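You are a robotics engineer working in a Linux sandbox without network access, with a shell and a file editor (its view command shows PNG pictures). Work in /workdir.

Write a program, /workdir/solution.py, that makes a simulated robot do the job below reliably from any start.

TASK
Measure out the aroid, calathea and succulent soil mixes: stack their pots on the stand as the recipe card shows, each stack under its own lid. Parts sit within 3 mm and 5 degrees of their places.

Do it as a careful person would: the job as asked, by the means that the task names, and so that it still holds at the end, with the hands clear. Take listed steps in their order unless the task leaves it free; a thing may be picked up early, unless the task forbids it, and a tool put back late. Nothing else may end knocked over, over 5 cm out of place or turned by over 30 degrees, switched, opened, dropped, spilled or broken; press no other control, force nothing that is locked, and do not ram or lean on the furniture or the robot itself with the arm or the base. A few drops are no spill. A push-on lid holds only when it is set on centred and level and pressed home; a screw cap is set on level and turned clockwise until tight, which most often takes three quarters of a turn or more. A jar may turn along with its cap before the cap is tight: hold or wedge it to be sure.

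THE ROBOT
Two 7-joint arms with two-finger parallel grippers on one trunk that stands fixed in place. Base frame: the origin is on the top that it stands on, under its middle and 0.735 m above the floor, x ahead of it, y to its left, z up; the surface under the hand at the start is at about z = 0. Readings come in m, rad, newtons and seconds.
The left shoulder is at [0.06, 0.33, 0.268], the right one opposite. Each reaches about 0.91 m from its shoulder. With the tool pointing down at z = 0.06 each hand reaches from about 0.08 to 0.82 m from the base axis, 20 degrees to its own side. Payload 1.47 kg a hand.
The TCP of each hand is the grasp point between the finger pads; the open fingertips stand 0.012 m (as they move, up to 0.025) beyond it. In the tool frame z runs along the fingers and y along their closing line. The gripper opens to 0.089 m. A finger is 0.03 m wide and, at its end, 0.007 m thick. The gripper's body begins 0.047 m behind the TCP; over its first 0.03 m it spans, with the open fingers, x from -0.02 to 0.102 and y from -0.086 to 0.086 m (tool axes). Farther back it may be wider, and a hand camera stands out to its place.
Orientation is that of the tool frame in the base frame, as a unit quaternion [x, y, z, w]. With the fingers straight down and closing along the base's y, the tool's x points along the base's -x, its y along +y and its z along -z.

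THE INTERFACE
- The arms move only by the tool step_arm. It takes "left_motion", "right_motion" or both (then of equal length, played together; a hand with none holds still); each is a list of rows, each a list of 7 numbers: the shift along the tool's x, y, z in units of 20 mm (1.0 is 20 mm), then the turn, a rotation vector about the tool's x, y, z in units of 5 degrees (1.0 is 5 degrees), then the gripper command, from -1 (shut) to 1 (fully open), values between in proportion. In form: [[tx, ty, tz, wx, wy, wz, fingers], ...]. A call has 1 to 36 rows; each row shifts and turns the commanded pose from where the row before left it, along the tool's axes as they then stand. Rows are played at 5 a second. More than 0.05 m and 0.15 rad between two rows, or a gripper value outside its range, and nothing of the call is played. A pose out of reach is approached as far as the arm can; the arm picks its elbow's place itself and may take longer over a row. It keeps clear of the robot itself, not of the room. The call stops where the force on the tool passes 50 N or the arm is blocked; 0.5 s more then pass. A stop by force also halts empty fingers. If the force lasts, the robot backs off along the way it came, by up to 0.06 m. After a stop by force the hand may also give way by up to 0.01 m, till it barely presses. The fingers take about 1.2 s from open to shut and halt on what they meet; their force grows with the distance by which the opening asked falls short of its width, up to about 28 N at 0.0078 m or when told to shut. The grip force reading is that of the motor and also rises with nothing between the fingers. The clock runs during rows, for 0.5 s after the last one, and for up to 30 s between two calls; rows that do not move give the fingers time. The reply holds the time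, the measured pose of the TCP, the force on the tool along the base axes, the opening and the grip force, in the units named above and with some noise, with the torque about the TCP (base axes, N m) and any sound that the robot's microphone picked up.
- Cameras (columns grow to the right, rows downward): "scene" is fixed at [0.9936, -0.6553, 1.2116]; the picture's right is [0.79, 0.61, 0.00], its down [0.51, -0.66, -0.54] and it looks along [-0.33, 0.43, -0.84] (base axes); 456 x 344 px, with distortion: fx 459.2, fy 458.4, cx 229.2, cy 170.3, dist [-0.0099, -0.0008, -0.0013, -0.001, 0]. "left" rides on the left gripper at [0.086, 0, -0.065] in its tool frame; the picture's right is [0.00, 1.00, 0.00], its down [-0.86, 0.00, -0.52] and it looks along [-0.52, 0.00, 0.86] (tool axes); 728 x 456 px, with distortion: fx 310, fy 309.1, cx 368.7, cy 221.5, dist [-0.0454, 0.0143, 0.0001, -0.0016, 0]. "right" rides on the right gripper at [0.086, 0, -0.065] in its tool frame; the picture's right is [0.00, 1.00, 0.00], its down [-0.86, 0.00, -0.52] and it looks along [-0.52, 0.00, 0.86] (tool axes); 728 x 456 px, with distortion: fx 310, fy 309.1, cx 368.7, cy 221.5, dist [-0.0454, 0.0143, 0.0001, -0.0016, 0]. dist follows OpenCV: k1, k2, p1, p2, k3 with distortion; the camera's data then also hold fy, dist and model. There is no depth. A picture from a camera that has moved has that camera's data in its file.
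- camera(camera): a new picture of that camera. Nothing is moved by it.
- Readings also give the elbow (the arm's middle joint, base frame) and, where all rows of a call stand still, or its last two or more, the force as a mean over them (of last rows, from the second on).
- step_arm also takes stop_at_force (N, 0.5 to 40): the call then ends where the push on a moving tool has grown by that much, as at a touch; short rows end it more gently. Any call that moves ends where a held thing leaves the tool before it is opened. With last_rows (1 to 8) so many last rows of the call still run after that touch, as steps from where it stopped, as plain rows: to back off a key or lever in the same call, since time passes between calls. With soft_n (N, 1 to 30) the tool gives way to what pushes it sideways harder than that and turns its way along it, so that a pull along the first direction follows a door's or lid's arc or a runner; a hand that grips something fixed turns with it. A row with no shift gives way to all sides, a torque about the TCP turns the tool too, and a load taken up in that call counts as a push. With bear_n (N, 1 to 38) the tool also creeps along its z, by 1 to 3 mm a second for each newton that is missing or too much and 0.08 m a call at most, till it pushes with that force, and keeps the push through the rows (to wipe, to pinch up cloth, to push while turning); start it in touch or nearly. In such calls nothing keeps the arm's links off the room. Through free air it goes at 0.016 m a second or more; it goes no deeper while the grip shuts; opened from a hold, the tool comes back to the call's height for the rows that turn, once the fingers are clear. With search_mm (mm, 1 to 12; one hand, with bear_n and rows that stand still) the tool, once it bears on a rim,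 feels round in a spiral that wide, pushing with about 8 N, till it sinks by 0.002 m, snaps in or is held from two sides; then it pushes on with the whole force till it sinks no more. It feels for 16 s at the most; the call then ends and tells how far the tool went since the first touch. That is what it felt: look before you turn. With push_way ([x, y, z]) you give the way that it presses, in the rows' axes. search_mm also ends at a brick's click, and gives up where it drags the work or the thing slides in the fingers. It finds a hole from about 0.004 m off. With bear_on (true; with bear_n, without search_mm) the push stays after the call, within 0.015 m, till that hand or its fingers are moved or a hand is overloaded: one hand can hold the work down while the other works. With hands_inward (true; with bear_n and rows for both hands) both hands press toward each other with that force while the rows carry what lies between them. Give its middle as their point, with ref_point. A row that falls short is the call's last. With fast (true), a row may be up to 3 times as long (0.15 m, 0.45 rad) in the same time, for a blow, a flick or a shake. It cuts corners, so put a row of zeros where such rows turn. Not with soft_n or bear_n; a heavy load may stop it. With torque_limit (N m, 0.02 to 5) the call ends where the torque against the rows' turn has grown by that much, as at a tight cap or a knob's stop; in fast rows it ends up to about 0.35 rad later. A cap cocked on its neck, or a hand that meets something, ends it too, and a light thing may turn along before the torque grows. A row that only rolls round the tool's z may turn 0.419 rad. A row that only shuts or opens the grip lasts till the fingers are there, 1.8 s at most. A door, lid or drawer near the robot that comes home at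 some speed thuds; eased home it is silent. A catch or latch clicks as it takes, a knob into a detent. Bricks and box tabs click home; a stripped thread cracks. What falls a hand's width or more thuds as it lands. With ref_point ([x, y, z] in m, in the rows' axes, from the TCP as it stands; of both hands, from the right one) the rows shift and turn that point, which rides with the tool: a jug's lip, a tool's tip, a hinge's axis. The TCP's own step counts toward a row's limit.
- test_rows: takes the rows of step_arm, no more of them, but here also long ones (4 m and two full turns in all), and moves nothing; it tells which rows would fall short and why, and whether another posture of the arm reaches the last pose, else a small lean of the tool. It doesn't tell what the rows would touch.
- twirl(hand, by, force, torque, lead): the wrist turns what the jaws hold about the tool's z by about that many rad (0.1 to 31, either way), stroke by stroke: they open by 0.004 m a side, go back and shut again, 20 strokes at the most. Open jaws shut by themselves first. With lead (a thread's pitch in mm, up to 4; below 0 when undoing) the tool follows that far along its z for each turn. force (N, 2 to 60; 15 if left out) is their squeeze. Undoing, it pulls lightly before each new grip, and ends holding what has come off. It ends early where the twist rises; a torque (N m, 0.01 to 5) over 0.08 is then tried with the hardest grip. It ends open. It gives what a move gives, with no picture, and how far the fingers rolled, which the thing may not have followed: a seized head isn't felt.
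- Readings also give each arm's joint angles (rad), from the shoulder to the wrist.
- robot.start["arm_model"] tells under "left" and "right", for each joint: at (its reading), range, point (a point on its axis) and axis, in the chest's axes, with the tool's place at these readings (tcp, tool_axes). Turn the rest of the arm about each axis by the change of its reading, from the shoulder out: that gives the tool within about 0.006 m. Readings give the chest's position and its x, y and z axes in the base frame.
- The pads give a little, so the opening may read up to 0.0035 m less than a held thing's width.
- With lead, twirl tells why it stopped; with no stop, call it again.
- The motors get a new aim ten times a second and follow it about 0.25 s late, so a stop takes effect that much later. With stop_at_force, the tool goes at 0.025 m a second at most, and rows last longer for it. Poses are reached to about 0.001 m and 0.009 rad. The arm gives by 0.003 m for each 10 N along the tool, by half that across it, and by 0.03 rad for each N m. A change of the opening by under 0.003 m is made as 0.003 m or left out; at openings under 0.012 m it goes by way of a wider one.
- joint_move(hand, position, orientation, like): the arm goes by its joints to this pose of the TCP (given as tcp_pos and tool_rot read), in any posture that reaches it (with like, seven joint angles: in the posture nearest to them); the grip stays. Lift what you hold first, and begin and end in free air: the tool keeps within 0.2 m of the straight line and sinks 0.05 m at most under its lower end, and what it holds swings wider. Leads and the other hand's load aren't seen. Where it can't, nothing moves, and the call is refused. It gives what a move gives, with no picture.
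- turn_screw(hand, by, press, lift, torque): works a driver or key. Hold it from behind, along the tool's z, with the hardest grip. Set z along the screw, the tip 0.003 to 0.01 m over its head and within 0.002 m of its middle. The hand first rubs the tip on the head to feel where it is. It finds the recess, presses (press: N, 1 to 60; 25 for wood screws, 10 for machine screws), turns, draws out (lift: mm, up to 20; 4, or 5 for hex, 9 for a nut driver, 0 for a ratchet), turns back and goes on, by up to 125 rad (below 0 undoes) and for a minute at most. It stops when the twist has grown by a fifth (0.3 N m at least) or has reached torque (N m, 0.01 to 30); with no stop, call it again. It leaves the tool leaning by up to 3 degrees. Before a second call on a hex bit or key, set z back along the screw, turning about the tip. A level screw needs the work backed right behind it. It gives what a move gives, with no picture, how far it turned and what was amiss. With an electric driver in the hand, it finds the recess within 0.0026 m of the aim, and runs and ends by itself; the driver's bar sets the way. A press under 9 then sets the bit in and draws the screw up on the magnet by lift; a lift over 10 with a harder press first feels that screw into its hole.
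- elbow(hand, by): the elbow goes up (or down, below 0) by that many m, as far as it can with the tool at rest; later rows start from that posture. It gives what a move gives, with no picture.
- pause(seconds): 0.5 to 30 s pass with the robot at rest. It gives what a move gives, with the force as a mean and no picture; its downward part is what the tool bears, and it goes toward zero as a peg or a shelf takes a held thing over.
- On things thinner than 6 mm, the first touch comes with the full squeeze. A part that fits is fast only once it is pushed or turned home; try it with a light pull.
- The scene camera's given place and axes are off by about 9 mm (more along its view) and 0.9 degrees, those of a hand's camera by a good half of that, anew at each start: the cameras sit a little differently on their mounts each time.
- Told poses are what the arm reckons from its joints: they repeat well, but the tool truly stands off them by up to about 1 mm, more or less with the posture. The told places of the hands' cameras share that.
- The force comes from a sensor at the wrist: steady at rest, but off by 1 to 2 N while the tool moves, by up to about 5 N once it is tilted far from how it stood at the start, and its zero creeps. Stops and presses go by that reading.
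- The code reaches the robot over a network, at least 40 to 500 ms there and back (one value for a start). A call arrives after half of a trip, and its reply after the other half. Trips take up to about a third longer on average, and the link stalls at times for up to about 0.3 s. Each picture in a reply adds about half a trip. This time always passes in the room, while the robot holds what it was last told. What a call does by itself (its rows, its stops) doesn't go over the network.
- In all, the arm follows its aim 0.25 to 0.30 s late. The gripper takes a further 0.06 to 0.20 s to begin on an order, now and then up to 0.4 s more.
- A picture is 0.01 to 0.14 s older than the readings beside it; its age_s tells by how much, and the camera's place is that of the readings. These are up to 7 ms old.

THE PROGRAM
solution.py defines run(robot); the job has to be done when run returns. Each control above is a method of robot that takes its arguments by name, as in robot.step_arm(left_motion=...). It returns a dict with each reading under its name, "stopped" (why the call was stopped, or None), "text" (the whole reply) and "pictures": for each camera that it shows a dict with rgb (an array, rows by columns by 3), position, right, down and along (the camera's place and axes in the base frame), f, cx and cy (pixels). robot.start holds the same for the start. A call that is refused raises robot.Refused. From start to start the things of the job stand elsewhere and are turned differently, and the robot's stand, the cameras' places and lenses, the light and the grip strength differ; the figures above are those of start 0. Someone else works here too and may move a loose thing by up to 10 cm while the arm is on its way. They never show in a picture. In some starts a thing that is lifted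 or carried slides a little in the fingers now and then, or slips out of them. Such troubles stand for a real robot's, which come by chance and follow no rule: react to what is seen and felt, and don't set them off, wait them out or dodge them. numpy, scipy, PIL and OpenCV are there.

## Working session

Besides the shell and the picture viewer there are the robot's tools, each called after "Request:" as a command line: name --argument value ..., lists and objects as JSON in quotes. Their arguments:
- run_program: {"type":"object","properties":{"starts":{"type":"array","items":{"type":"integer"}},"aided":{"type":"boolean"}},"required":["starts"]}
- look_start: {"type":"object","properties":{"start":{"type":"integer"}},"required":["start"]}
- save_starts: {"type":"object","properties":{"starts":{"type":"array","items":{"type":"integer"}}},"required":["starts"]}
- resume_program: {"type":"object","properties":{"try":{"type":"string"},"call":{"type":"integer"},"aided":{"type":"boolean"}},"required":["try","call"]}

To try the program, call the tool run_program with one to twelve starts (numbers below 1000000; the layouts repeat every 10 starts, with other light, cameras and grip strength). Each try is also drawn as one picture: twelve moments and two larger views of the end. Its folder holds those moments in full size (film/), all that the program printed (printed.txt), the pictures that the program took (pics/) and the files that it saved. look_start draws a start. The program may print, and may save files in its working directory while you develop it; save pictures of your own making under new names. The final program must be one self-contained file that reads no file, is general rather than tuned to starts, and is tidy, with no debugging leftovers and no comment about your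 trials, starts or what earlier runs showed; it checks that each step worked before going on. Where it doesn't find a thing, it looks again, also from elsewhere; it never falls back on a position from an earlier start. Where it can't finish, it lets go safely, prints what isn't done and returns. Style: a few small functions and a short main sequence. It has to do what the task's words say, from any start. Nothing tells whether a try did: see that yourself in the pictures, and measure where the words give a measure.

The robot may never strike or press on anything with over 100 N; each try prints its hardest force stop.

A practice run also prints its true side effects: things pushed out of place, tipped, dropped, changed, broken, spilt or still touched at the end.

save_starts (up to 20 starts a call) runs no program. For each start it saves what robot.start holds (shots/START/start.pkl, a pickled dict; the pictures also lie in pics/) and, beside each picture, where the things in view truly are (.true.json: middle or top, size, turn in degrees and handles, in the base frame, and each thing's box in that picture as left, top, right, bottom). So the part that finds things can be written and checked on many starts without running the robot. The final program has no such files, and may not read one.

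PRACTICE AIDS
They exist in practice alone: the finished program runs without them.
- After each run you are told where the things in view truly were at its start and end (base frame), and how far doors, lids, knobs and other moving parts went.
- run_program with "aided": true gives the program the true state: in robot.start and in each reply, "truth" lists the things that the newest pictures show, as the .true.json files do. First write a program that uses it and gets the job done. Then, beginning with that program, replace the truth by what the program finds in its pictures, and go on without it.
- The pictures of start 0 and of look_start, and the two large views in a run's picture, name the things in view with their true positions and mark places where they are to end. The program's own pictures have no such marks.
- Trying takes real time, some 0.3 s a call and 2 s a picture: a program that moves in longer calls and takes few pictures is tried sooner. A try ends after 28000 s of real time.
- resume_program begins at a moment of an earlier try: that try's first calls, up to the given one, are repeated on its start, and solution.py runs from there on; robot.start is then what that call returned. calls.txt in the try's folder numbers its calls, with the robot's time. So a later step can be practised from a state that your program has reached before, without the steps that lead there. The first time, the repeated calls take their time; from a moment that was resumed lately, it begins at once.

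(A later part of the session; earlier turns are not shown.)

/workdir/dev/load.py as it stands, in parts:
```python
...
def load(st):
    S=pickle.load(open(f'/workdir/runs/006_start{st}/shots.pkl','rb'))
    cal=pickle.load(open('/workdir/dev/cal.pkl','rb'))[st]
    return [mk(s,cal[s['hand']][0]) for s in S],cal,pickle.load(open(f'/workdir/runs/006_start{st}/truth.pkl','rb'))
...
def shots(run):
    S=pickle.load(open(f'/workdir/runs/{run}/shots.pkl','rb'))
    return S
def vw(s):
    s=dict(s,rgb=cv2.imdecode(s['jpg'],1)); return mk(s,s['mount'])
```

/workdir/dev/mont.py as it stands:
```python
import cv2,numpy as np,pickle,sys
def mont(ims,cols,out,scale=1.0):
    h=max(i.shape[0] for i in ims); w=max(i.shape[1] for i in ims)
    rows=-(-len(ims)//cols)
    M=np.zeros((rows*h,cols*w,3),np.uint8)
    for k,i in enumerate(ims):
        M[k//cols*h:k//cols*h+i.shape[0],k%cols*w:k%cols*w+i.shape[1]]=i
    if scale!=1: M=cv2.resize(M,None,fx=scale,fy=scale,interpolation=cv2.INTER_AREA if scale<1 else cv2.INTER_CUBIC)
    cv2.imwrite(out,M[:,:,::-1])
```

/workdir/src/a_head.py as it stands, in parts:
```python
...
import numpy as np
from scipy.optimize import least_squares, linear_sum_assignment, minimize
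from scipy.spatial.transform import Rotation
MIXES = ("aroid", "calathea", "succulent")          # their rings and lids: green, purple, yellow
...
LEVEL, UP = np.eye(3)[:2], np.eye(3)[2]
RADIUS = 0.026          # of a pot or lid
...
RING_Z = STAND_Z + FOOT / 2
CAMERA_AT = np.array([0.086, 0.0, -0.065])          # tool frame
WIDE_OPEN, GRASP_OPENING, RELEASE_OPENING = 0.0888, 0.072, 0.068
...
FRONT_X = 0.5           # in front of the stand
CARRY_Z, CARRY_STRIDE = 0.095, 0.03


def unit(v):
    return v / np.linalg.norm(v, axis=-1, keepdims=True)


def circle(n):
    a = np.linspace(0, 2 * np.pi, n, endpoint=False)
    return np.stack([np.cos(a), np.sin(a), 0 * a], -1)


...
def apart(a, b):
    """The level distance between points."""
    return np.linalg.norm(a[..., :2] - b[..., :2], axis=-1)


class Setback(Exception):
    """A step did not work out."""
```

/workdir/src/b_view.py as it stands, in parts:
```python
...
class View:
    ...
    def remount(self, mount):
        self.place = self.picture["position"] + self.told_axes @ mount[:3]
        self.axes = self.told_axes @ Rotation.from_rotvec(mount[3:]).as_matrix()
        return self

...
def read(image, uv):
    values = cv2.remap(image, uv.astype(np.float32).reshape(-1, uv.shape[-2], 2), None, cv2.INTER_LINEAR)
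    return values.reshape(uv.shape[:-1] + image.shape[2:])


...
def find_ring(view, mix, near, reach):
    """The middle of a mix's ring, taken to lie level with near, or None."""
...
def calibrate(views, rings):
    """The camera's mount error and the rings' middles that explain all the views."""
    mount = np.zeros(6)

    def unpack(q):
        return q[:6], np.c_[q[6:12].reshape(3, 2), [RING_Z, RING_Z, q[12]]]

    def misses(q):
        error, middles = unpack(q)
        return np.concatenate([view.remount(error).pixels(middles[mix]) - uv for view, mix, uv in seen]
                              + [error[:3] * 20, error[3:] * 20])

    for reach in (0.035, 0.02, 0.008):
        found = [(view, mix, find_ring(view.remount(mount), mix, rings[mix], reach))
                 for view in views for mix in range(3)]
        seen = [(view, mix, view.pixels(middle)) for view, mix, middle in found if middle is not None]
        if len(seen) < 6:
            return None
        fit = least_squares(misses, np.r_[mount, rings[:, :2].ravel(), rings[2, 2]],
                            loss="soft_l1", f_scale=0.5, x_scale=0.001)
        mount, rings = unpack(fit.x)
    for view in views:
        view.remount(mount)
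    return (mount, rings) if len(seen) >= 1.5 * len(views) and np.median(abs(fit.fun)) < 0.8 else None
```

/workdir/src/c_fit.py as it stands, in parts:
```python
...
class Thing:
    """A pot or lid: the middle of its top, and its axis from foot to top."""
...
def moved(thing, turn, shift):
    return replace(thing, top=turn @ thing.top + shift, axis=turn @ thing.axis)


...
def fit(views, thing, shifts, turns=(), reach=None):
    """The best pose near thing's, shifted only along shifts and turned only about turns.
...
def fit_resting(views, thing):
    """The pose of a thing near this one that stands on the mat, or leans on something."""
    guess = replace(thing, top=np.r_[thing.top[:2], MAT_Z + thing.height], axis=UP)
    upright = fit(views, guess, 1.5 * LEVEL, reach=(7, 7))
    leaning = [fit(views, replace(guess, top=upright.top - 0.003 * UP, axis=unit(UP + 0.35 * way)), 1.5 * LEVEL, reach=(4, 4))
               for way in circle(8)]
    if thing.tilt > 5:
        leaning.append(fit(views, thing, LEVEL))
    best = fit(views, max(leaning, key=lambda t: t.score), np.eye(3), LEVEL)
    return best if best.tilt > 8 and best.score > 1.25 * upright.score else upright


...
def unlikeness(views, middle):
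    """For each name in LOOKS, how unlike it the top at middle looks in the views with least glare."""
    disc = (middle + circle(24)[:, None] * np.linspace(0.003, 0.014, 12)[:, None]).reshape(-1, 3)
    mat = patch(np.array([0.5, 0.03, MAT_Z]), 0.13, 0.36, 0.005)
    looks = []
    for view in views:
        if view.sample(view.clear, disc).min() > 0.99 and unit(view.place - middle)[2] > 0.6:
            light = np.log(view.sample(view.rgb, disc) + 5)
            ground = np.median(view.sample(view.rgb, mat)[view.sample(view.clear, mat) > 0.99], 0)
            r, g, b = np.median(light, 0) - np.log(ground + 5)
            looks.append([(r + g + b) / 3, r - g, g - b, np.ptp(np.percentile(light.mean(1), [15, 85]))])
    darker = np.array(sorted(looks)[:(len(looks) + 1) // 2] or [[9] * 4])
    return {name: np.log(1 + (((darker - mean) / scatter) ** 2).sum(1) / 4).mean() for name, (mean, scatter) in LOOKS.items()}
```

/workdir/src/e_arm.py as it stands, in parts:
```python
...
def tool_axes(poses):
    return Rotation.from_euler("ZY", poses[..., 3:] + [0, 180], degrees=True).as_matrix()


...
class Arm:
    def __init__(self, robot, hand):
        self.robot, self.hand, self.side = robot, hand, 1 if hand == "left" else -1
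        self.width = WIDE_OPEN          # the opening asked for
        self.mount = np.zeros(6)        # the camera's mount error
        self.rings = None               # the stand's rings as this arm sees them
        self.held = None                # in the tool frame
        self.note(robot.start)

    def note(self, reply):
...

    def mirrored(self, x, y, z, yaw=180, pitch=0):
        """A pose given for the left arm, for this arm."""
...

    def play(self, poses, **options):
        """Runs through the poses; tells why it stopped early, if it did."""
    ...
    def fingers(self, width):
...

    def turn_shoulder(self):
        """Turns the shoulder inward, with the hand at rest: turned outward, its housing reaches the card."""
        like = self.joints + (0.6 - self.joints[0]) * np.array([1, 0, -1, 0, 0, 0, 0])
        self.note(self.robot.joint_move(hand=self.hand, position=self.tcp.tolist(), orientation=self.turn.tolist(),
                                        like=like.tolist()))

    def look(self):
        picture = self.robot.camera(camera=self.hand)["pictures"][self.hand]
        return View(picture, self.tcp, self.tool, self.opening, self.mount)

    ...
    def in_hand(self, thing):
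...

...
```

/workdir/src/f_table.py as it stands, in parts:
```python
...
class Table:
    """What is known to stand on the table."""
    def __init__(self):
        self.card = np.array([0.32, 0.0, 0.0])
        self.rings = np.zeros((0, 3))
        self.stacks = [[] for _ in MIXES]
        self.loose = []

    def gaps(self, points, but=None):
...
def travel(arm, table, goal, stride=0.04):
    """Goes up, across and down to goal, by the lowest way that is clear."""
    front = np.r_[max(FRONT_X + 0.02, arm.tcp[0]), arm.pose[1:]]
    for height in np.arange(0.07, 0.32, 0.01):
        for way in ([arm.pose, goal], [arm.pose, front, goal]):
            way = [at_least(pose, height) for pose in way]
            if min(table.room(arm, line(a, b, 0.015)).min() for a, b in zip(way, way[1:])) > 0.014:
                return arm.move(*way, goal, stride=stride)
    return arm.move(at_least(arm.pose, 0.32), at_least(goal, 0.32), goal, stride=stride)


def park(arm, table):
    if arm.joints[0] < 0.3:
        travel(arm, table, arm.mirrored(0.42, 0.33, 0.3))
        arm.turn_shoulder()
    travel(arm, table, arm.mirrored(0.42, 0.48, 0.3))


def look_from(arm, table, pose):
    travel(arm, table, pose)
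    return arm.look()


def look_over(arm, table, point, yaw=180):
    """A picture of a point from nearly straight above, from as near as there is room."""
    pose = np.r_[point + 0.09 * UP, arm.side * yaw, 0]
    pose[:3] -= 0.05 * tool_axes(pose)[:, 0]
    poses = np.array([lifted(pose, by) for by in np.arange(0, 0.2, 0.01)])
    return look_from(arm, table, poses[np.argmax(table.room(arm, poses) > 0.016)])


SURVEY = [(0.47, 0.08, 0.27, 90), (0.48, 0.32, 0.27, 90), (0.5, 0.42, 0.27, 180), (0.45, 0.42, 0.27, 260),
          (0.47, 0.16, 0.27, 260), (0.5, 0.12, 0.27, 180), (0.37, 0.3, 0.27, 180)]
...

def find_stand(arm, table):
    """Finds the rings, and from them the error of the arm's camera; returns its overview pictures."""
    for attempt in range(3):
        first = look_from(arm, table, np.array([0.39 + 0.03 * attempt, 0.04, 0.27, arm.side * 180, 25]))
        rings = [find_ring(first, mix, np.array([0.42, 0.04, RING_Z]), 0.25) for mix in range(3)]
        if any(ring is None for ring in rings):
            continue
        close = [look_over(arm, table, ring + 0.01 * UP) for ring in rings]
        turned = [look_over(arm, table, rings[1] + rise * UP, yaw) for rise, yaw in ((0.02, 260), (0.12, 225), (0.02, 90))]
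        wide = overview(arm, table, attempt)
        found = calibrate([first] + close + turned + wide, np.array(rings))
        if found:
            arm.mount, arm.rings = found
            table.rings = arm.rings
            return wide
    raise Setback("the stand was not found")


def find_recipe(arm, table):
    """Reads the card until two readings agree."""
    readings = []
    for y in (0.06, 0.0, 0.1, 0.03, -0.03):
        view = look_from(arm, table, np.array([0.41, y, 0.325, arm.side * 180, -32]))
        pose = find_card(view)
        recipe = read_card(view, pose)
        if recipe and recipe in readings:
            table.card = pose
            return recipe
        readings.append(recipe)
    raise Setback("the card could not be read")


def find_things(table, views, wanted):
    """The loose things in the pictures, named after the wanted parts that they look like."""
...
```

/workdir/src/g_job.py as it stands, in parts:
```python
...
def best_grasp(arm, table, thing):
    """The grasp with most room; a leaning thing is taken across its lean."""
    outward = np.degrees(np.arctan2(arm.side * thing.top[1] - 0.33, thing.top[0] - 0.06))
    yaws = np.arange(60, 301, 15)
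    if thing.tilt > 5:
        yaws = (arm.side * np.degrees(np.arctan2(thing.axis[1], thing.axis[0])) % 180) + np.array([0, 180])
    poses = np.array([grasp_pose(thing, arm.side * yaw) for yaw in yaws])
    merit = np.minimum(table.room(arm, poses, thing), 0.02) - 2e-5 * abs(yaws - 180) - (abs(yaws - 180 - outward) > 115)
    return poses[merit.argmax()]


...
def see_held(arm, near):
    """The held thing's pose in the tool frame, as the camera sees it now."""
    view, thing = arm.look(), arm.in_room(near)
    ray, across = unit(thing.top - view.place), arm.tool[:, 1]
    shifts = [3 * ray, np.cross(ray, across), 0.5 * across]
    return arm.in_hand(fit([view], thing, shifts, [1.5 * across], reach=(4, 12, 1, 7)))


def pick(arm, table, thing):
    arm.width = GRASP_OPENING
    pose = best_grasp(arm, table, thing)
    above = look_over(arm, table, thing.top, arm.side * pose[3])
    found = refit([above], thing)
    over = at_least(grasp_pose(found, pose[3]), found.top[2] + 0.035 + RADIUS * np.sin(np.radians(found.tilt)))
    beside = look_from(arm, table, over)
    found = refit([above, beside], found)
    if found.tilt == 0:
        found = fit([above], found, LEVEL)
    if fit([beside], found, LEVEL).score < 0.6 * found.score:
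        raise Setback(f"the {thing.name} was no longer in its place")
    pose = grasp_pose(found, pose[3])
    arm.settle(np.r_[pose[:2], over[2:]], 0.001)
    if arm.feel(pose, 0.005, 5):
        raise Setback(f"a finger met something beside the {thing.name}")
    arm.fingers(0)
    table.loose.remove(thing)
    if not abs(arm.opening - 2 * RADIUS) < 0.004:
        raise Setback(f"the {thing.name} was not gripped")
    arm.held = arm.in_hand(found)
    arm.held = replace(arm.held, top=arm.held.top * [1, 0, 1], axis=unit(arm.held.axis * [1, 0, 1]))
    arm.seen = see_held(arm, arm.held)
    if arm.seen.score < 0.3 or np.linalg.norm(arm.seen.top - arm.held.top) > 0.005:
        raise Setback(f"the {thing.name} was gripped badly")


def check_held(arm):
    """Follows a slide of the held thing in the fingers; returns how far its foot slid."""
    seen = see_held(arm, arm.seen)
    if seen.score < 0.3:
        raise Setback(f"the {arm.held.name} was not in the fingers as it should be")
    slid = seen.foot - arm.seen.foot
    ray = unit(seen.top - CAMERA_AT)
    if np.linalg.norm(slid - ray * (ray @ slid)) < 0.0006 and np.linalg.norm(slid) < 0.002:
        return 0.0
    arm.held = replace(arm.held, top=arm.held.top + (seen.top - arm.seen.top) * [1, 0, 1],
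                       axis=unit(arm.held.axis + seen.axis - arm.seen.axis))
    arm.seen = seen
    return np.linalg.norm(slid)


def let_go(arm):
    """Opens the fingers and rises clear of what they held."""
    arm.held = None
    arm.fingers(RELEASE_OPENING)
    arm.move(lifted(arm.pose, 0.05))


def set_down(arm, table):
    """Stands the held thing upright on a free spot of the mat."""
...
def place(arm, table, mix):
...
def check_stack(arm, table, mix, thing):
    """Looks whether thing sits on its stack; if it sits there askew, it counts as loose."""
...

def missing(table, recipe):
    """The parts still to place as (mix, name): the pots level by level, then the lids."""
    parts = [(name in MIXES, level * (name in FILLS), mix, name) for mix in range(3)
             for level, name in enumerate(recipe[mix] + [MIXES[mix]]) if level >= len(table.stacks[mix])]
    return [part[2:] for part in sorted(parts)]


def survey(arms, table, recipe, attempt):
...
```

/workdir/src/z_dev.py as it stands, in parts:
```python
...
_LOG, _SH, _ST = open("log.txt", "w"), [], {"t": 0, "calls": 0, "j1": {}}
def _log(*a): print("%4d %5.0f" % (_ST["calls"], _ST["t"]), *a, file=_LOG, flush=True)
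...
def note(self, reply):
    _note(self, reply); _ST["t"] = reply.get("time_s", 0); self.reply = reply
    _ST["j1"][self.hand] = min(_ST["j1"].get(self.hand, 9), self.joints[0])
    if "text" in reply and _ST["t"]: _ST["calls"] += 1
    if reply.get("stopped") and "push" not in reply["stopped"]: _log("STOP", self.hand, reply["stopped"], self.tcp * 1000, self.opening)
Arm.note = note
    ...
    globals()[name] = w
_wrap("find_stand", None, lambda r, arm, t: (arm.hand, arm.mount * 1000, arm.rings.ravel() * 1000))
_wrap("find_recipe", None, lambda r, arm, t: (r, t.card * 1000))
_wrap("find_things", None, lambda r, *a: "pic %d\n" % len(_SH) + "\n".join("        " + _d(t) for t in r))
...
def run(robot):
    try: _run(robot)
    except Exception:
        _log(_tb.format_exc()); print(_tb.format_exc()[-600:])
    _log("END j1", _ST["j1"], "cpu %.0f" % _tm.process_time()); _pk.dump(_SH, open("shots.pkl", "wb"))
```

View /workdir/v/a.png

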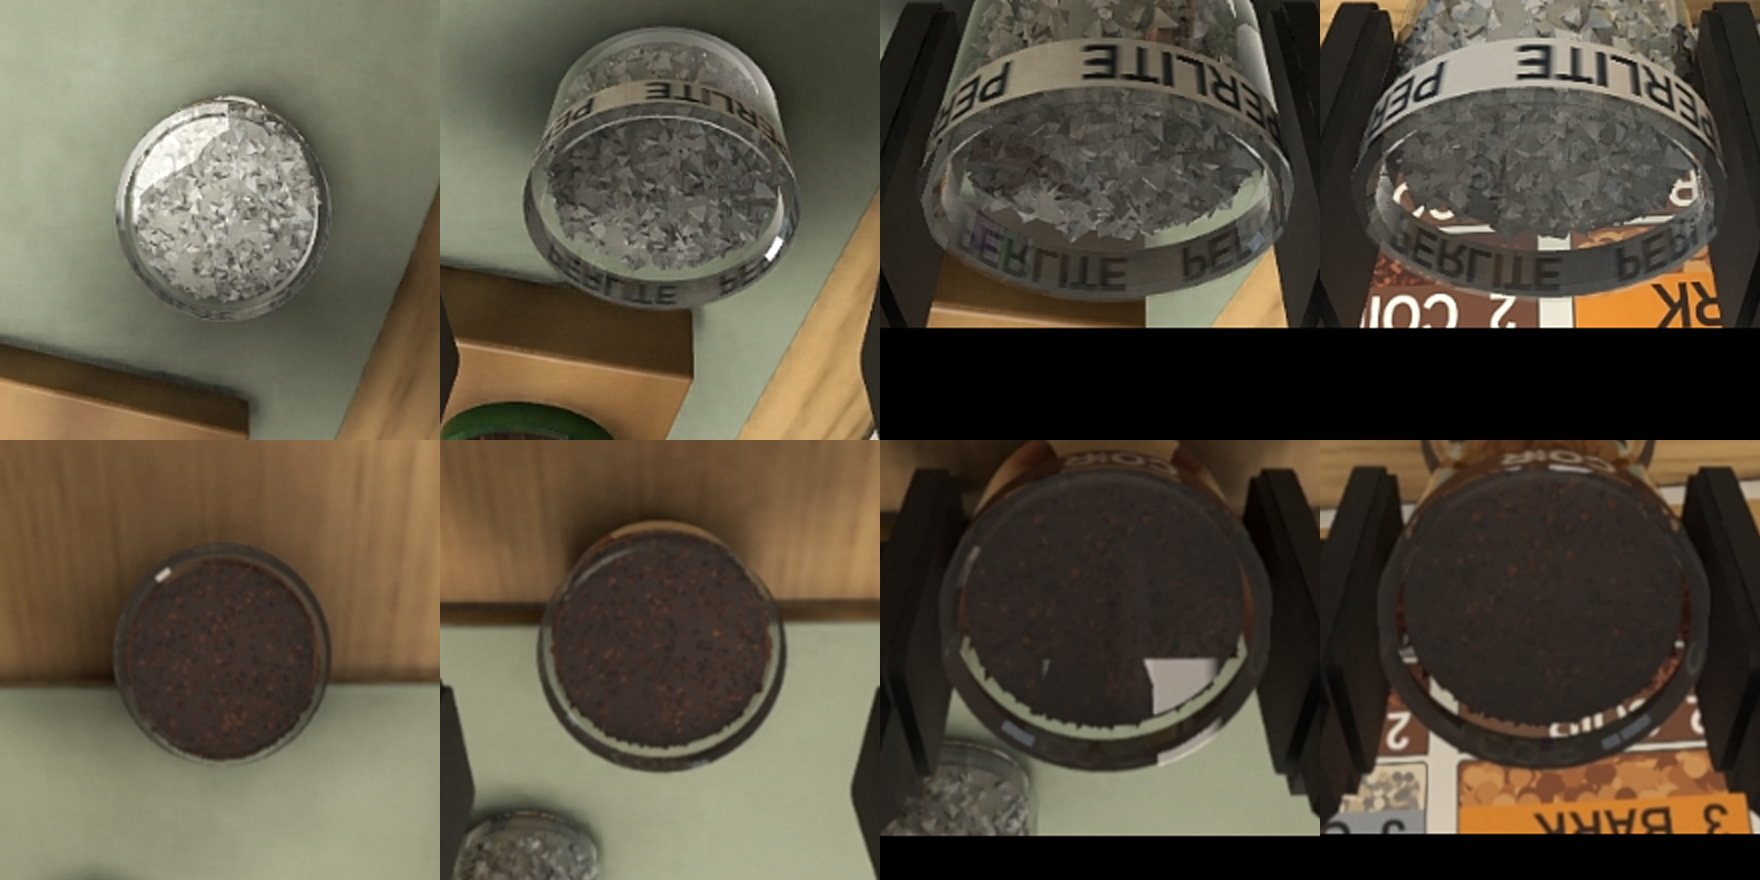

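```bash
cd /workdir; cat > /tmp/a.py <<'E'
exec(open('/workdir/dev/load.py').read())
np.set_printoptions(precision=1)
for run in ('009_start22','009_start21'):
  S=shots(run); n=0
  for i,s in enumerate(S):
    if s['tag'][0]!='see_held': continue
    if s['tag'][1]=='pick':
        n=0; h=Thing(**s['held']); near=moved(h,s['rot'].T,-s['rot'].T@s['tcp']); prior=near
    n+=1
    if n>2: continue
    v=vw(s); thing=moved(near,s['rot'],s['tcp'])
    ray,across=unit(thing.top-v.place),s['rot'][:,1]; c=np.cross(ray,across)
    same=fit([v],thing,[2*ray,c,across]); loc=fit([v],same,[2*ray,c,across],[across]); free=fit([v],thing,[3*ray,c,.5*across],[1.5*across],reach=(4,12,1,7))
    P=moved(prior,s['rot'],s['tcp'])
    d=lambda t:"r%5.1f c%5.1f y%5.1f p%5.1f s%.2f"%(1000*ray@(t.top-P.top),1000*c@(t.top-P.top),1000*across@(t.top-P.top),np.degrees(np.arcsin((s['rot'].T@t.axis)[0])),t.score)
    print("%3d"%i,s['hand'][0],"%-9s"%h.name if n==1 else " "*9,d(same),"|",d(loc),"|",d(free))
    if n==1: near=moved(same if same.score*1.15>free.score else free,s['rot'].T,-s['rot'].T@s['tcp'])
E
python3 /tmp/a.py
```

```text
 32 l coir      r -0.3 c -0.6 y -0.2 p -0.1 s0.57 | r -0.3 c -0.6 y -0.2 p -0.1 s0.57 | r -0.0 c -0.6 y -0.1 p -0.1 s0.57
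 33 l           r  0.3 c -0.5 y  0.5 p -0.1 s0.58 | r  0.3 c -0.5 y  0.5 p -0.1 s0.58 | r  0.2 c -0.5 y  0.5 p -0.1 s0.58
 38 r coir      r -1.1 c -0.6 y -0.2 p -0.2 s0.57 | r -0.5 c -0.7 y -0.2 p  0.1 s0.58 | r -0.3 c -0.7 y -0.3 p  0.3 s0.57
 39 r           r -1.1 c -0.5 y -0.4 p -0.2 s0.57 | r -0.8 c -0.5 y -0.4 p  0.1 s0.58 | r -0.6 c -0.5 y -0.3 p  0.3 s0.58
 44 r grit      r -2.0 c  0.0 y  0.2 p  0.2 s0.45 | r -1.5 c  0.0 y  0.2 p  0.8 s0.46 | r -1.5 c  0.0 y  0.2 p  0.7 s0.46
 45 r           r -0.9 c -0.4 y  0.0 p  0.2 s0.62 | r -0.9 c -0.4 y  0.0 p  0.2 s0.62 | r -0.8 c -0.4 y  0.1 p  0.2 s0.62
 50 l bark      r -0.5 c  0.1 y  0.4 p  0.1 s0.63 | r -0.8 c  0.1 y  0.2 p -0.2 s0.63 | r -0.7 c  0.1 y  0.4 p  0.1 s0.63
 51 l           r -0.5 c  0.3 y  0.5 p  0.1 s0.53 | r -1.1 c  0.4 y  0.4 p -0.5 s0.54 | r -0.9 c  0.4 y  0.5 p -0.4 s0.54
 56 l coir      r  0.5 c  0.0 y  0.3 p -0.1 s0.63 | r  0.8 c -0.1 y  0.3 p  0.2 s0.63 | r  1.2 c -0.1 y  0.3 p  0.4 s0.63
 57 l           r  1.1 c  0.2 y  0.3 p -0.1 s0.61 | r  1.1 c  0.2 y  0.3 p -0.1 s0.61 | r  1.0 c  0.2 y  0.3 p -0.1 s0.61
 62 r coir      r -1.4 c -0.2 y -0.2 p  0.2 s0.59 | r -1.4 c -0.2 y -0.2 p  0.2 s0.59 | r -0.7 c -0.4 y -0.3 p  0.7 s0.60
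 63 r           r -1.0 c -0.5 y  0.3 p  0.2 s0.64 | r -1.0 c -0.5 y  0.3 p  0.2 s0.64 | r -1.0 c -0.4 y  0.3 p  0.2 s0.64
 68 r perlite   r -1.4 c -0.4 y -0.1 p  0.0 s0.57 | r -0.8 c -0.6 y  0.0 p  0.3 s0.57 | r  1.4 c -0.6 y -0.9 p  1.5 s0.49
 69 r           r -1.4 c -0.5 y -0.2 p -0.0 s0.62 | r -1.4 c -0.5 y -0.2 p -0.0 s0.62 | r -1.4 c -0.5 y -0.2 p -0.0 s0.62
 76 r bark      r -0.8 c  0.0 y -0.1 p  0.0 s0.60 | r -0.8 c  0.0 y -0.1 p  0.0 s0.60 | r -0.7 c -0.0 y -0.1 p  0.0 s0.60
 77 r           r -0.8 c -0.1 y  0.1 p  0.0 s0.68 | r -0.8 c -0.1 y  0.1 p  0.0 s0.68 | r -0.8 c -0.1 y  0.2 p  0.0 s0.68
 82 l grit      r -0.5 c -0.1 y  0.4 p -0.1 s0.57 | r -0.5 c -0.1 y  0.4 p -0.1 s0.57 | r -0.3 c -0.1 y  0.5 p -0.1 s0.57
 83 l           r  0.0 c -0.2 y  0.2 p -0.1 s0.57 | r  0.3 c -0.2 y  0.2 p  0.2 s0.57 | r -0.0 c -0.2 y  0.2 p -0.1 s0.56
 88 r bark      r -0.8 c -0.1 y  0.0 p  0.0 s0.73 | r -0.8 c -0.1 y  0.0 p  0.0 s0.73 | r -0.8 c -0.1 y  0.0 p  0.0 s0.73
 89 r           r -0.5 c -0.5 y  0.0 p  0.0 s0.70 | r -0.5 c -0.5 y  0.0 p  0.0 s0.70 | r -0.8 c -0.5 y  0.0 p  0.0 s0.69
 94 l coir      r  1.4 c -2.8 y  0.6 p  0.1 s0.28 | r  1.4 c -3.1 y  1.0 p  5.6 s0.31 | r  0.0 c -4.1 y  0.7 p 22.1 s0.65
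 95 l           r  0.2 c -4.5 y  0.3 p 22.1 s0.62 | r  0.8 c -5.0 y  0.3 p 23.7 s0.64 | r  0.6 c -4.9 y  0.4 p 23.4 s0.64
129 l coir      r -0.2 c -0.7 y  0.2 p -0.1 s0.47 | r -0.8 c -0.6 y  0.4 p -0.4 s0.47 | r -0.9 c -0.6 y  0.4 p -0.6 s0.47
130 l           r -0.2 c -0.3 y  0.2 p -0.1 s0.57 | r -0.2 c -0.2 y  0.2 p -0.4 s0.57 | r -0.2 c -0.3 y  0.2 p -0.1 s0.57
135 l perlite   r -1.1 c -0.4 y  0.2 p -0.3 s0.64 | r -1.4 c -0.4 y  0.2 p -0.7 s0.64 | r -1.2 c -0.4 y  0.2 p -0.3 s0.64
136 l           r -1.1 c -0.8 y  0.5 p -0.3 s0.57 | r -1.4 c -0.8 y  0.5 p -0.7 s0.57 | r -1.1 c -0.8 y  0.4 p -0.3 s0.57
141 l charcoal  r  0.0 c -0.4 y  0.0 p  0.6 s0.61 | r  0.0 c -0.4 y  0.0 p  0.9 s0.62 | r  0.5 c -0.5 y  0.0 p  1.1 s0.62
142 l           r -0.5 c -0.4 y  0.2 p  0.6 s0.65 | r -0.2 c -0.4 y  0.2 p  0.9 s0.65 | r  0.0 c -0.4 y  0.3 p  1.1 s0.65
147 r perlite   r -0.6 c -0.2 y  0.2 p -0.1 s0.69 | r -0.6 c -0.2 y  0.2 p -0.1 s0.69 | r -0.5 c -0.2 y  0.1 p -0.1 s0.70
148 r           r  1.4 c -2.2 y -0.3 p -0.1 s0.30 | r  1.4 c -2.2 y -0.3 p -0.1 s0.30 | r  3.1 c -8.5 y  0.0 p -0.6 s0.65
153 l aroid     r -0.3 c -0.6 y  0.4 p  0.3 s0.57 | r  0.0 c -0.6 y  0.4 p  1.0 s0.58 | r  0.2 c -0.6 y  0.5 p  1.0 s0.57
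154 l           r  0.7 c -0.2 y  0.3 p  0.3 s0.57 | r  1.3 c -0.4 y  0.3 p  1.2 s0.58 | r  2.3 c -0.5 y  0.1 p  1.8 s0.56
 32 r coir      r -0.5 c -0.2 y  0.0 p -0.0 s0.57 | r  0.1 c -0.4 y -0.0 p  0.6 s0.58 | r -0.0 c -0.4 y  0.0 p  0.5 s0.58
 33 r           r -0.5 c -0.0 y  0.2 p -0.0 s0.60 | r -0.5 c  0.1 y  0.2 p -0.4 s0.61 | r -0.5 c  0.1 y  0.1 p -0.5 s0.61
 38 l coir      r -0.6 c -0.6 y  0.2 p  0.1 s0.54 | r -0.6 c -0.6 y  0.2 p -0.2 s0.55 | r -0.4 c -0.7 y  0.2 p  0.1 s0.54
 39 l           r  0.5 c -1.0 y  0.0 p  0.1 s0.59 | r  0.2 c -0.9 y  0.0 p -0.2 s0.59 | r  0.6 c -1.2 y  0.2 p  0.6 s0.59
 44 r grit      r -0.8 c -0.4 y  0.0 p -0.2 s0.58 | r -0.5 c -0.4 y  0.0 p  0.1 s0.58 | r -0.7 c -0.4 y  0.0 p -0.2 s0.58
 45 r           r -0.5 c -0.2 y  0.3 p -0.2 s0.55 | r -0.5 c -0.2 y  0.3 p -0.2 s0.55 | r -0.8 c -0.2 y  0.3 p -0.2 s0.55
 50 l bark      r  0.3 c -0.2 y  0.4 p  0.5 s0.67 | r  0.3 c -0.2 y  0.4 p  0.8 s0.67 | r  0.5 c -0.2 y  0.4 p  1.0 s0.67
 51 l           r  0.5 c -0.5 y  0.4 p  0.5 s0.60 | r  0.5 c -0.5 y  0.4 p  0.5 s0.60 | r  0.8 c -0.5 y  0.4 p  0.5 s0.60
 56 l coir      r  0.0 c -0.7 y  0.0 p -0.1 s0.64 | r -0.0 c -0.9 y  0.0 p  0.2 s0.64 | r  0.3 c -0.8 y  0.1 p  0.2 s0.64
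 57 l           r -0.3 c -0.9 y  0.7 p -0.1 s0.56 | r -0.3 c -0.9 y  0.7 p -0.1 s0.56 | r  0.0 c -0.9 y  0.9 p -0.1 s0.56
```

```bash
cd /workdir; python3 - <<'E'
import re
def sub(f,a,b,n=1):
    s=open(f).read(); assert a in s,(f,a); open(f,'w').write(s.replace(a,b,n))
sub('src/a_head.py',", minimize","")
sub('src/a_head.py',"CARRY_Z, CARRY_STRIDE = 0.095, 0.03\n","""CARRY_Z, CARRY_STRIDE = 0.09, 0.03
SHOULDER = np.array([0.06, 0.33])                   # of the left arm
REST_JOINTS = [0.7, -0.34, -0.86, 2.05, -0.26, 1.33, -0.06]
ATTEMPTS = 10
""")
f='src/e_arm.py'
sub(f,"""        self.held = None                # in the tool frame
""","""        self.held = None                # what it holds, in the tool frame
        self.seen = None                # the same, as the camera last saw it
""")
s=open(f).read()
a=s.index("    def turn_shoulder"); b=s.index("    def look(self)")
s=s[:a]+'''    def straighten(self):
        """Goes back to the rest posture with the hand in place: rows let the elbow wander."""
        try:
            self.note(self.robot.joint_move(hand=self.hand, position=self.tcp.tolist(),
                                            orientation=self.turn.tolist(), like=REST_JOINTS))
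        except self.robot.Refused as refusal:
            raise Setback(f"the {self.hand} arm could not take its rest posture") from refusal

'''+s[b:]
open(f,'w').write(s)
f='src/f_table.py'
sub(f,"""        self.stacks = [[] for _ in MIXES]
        self.loose = []
""","""        self.recipe = None
        self.stacks = [[] for _ in MIXES]
        self.loose = []

    def missing(self):
        \"\"\"The parts still to place as (mix, level, name): the pots level by level, then the lids.\"\"\"
        parts = [(mix, level, name) for mix in range(3)
                 for level, name in enumerate(self.recipe[mix] + [MIXES[mix]]) if level >= len(self.stacks[mix])]
        return sorted(parts, key=lambda part: np.inf if part[2] in MIXES else part[1])
""")
sub(f,"np.arange(0.07, 0.32, 0.01)","np.arange(CARRY_Z, 0.32, 0.01)")
s=open(f).read()
a=s.index("def park"); b=s.index("def look_from")
s=s[:a]+'''def park(arm, table):
    rest = arm.mirrored(0.46, 0.45, 0.3)
    if abs(arm.pose - rest).max() > 0.5 or np.linalg.norm(arm.tcp - rest[:3]) > 0.005:
        travel(arm, table, rest)
    if abs(arm.joints - REST_JOINTS).max() > 0.2:
        arm.straighten()


'''+s[b:]
s=s.replace("""    pose[:3] -= 0.05 * tool_axes(pose)[:, 0]
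""","""    pose[:3] -= 0.05 * tool_axes(pose)[:, 0]
    reach = pose[:2] - SHOULDER * [1, arm.side]
    pose[:2] += unit(reach) * max(0.27 - np.linalg.norm(reach), 0)      # nearer, the elbow swings far back
""")
a=s.index("SURVEY = "); b=s.index("def find_stand")
s=s[:a]+'''SURVEY = [(0.5, 0.42, 0.27, 180, 15), (0.46, 0.42, 0.27, 260, 15), (0.47, 0.16, 0.27, 260, 15), (0.5, 0.12, 0.27, 180, 15),
          (0.47, 0.08, 0.27, 90, 15), (0.48, 0.32, 0.27, 90, 15), (0.42, 0.3, 0.27, 180, 5)]


def overview(arm, table, attempt):
    """Pictures of the arm's side of the table, from other places at each attempt."""
    arm.width = WIDE_OPEN
    park(arm, table)
    aside = 0.03 * circle(5)[2 * attempt % 5] * (attempt > 0)
    return [look_from(arm, table, arm.mirrored(x + aside[0], y + aside[1], *rest)) for x, y, *rest in SURVEY]


'''+s[b:]
a=s.index("def find_stand"); b=s.index("def find_recipe")
s=s[:a]+'''def find_stand(arm, table, wide, attempt):
    """Finds the rings, and from them the error of the arm's camera."""
    first = look_from(arm, table, np.array([0.4 + 0.03 * (attempt % 3), 0.04, 0.27, arm.side * 180, 25]))
    rings = [find_ring(first, mix, np.array([0.42, 0.04, RING_Z]), 0.25) for mix in range(3)]
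    if any(ring is None for ring in rings):
        raise Setback("the stand was not found")
    close = [look_over(arm, table, ring + 0.01 * UP) for ring in rings]
    turned = [look_over(arm, table, rings[1] + rise * UP, yaw) for rise, yaw in ((0.02, 260), (0.12, 225), (0.02, 90))]
    arm.mount, arm.rings = calibrate([first] + close + turned + wide, np.array(rings))
    table.rings = arm.rings


'''+s[b:]
s=s.replace("""            table.card = pose
            return recipe
""","""            table.card, table.recipe = pose, recipe
            return
""")
open(f,'w').write(s)
f='src/b_view.py'
sub(f,"""        if len(seen) < 6:
            return None
""","""        if len(seen) < 6:
            raise Setback("the rings were seen too seldom")
""")
sub(f,"""    for view in views:
        view.remount(mount)
    return (mount, rings) if len(seen) >= 1.5 * len(views) and np.median(abs(fit.fun)) < 0.8 else None

""","""    if len(seen) < 1.5 * len(views) or np.median(abs(fit.fun)) > 0.8:
        raise Setback("the pictures of the rings did not agree")
    for view in views:
        view.remount(mount)
    return mount, rings
""")
sub('src/c_fit.py',"""    return best if best.tilt > 8 and best.score > 1.25 * upright.score else upright""",
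"""    return best if best.tilt > 8 and best.score > (1.0 if thing.tilt > 5 else 1.25) * upright.score else upright""")
f='src/g_job.py'
sub(f,"np.arctan2(arm.side * thing.top[1] - 0.33, thing.top[0] - 0.06)","np.arctan2(arm.side * thing.top[1] - SHOULDER[1], thing.top[0] - SHOULDER[0])")
sub(f,"""    shifts = [3 * ray, np.cross(ray, across), 0.5 * across]
    return arm.in_hand(fit([view], thing, shifts, [1.5 * across], reach=(4, 12, 1, 7)))
""","""    shifts = [3 * ray, np.cross(ray, across), 0.5 * across]
    same = fit([view], thing, shifts)
    slid = fit([view], thing, shifts, [1.5 * across], reach=(4, 14, 1, 8))
    return arm.in_hand(slid if slid.score > 1.15 * same.score else same)
""")
sub(f,"""    if arm.seen.score < 0.3 or np.linalg.norm(arm.seen.top - arm.held.top) > 0.005:
        raise Setback(f"the {thing.name} was gripped badly")
""","""    if arm.seen.score < 0.3:
        raise Setback(f"the {thing.name} was gripped badly")
    if np.linalg.norm(arm.seen.foot - arm.held.foot) > 0.003:
        arm.held = arm.seen
""")
s=open(f).read()
a=s.index("def check_held"); b=s.index("def let_go")
s=s[:a]+'''def check_held(arm):
    """Follows a slide of the held thing in the fingers."""
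    seen = see_held(arm, arm.seen)
    if seen.score < 0.3:
        raise Setback(f"the {arm.held.name} was not in the fingers as it should be")
    slid, ray = seen.foot - arm.seen.foot, unit(seen.top - CAMERA_AT)
    if np.linalg.norm(np.cross(slid, ray)[1]) > 0.0008 or np.linalg.norm(slid) > 0.0025:
        arm.held = replace(arm.held, top=arm.held.top + (seen.top - arm.seen.top) * [1, 0, 1],
                           axis=unit(arm.held.axis + seen.axis - arm.seen.axis))
        arm.seen = seen


'''+s[b:]
a=s.index("def missing")
s=s[:a]+'''def survey(arms, table, attempt):
    """Finds the stand and reads the card, unless that is done, and finds the loose parts."""
    views = []
    for arm in arms:
        park(arm, table)
    for arm in arms:
        wide = overview(arm, table, attempt)
        if arm.rings is None:
            find_stand(arm, table, wide, attempt)
        if table.recipe is None:
            find_recipe(arm, table)
        park(arm, table)
        views += wide
    table.loose = find_things(table, views, [name for *_, name in table.missing()])


def add_part(arms, table):
    """Fetches the next part that is at hand and puts it on its stack."""
    choices = [(mix, thing) for mix, level, name in table.missing() if level == len(table.stacks[mix])
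               for thing in sorted(table.loose, key=lambda t: apart(t.top, table.rings[1])) if thing.name == name]
    if not choices:
        raise Setback(f"no {table.missing()[0][2]} was found")
    mix, thing = choices[0]
    arm = arms[0] if thing.top[1] > 0 else arms[1]
    pick(arm, table, thing)
    if abs(arm.held.axis[0]) > 0.08:
        set_down(arm, table)
    else:
        check_stack(arm, table, mix, place(arm, table, mix))
    park(arm, table)


def build(arms, table, attempt):
    survey(arms, table, attempt)
    while table.missing():
        add_part(arms, table)


def back_off(arm, table):
    """Sets down what is still held, and takes the open hand out of the way."""
    if arm.width < RELEASE_OPENING:
        arm.play(np.tile(arm.pose, (3, 1)))
        if arm.held and abs(arm.opening - 2 * RADIUS) < 0.004 and arm.tcp[2] > 0.05:
            set_down(arm, table)
        else:
            let_go(arm)
    park(arm, table)


def works(step, *arguments):
    try:
        step(*arguments)
    except Setback as setback:
        print(f"Setback: {setback}.")
        return False
    return True


def run(robot):
    arms, table = [Arm(robot, "left"), Arm(robot, "right")], Table()
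    for attempt in range(ATTEMPTS):
        if works(build, arms, table, attempt):
            print("The three stacks stand under their lids.")
            return
        for arm in arms:
            any(works(back_off, arm, table) for _ in range(3))
    left = ", ".join(f"{name} for {MIXES[mix]}" for mix, _, name in table.missing()) if table.recipe else "everything"
    print(f"Not done: {left}.")
'''
open(f,'w').write(s)
f='src/z_dev.py'
sub(f,"""    _ST["j1"][self.hand] = min(_ST["j1"].get(self.hand, 9), self.joints[0])
""","""    e = reply[self.hand + "_elbow"]; v = np.array([self.joints[0], -self.joints[0], e[0], -abs(e[1]), e[2]])
    _ST["j1"][self.hand] = np.minimum(_ST["j1"].get(self.hand, v), v)
    if reply.get("truth"): _ST["truth"] = reply["truth"]
    if "sound" in reply.get("text", "") or "thud" in reply.get("text", ""): _log("SOUND", [l for l in reply["text"].splitlines() if "sound" in l or "thud" in l])
""")
sub(f,'''"push" not in reply["stopped"]: _log("STOP", self.hand, reply["stopped"], ''','''"as was asked" not in reply["stopped"]: _log("STOP", self.hand, reply["stopped"][:110], ''')
sub(f,'lambda r, arm, t: (arm.hand, arm.mount','lambda r, arm, t, *a: (arm.hand, arm.mount')
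sub(f,'lambda r, arm, t: (r, t.card * 1000)','lambda r, arm, t: (t.recipe, t.card * 1000)')
sub(f,'''_log("END j1", _ST["j1"],''','''_log("END j1min,-j1max,elbow x,-y,z", {k: (v * 100).round() for k, v in _ST["j1"].items()},''')
E
dev/build.sh
```

```text
909 solution.py
```

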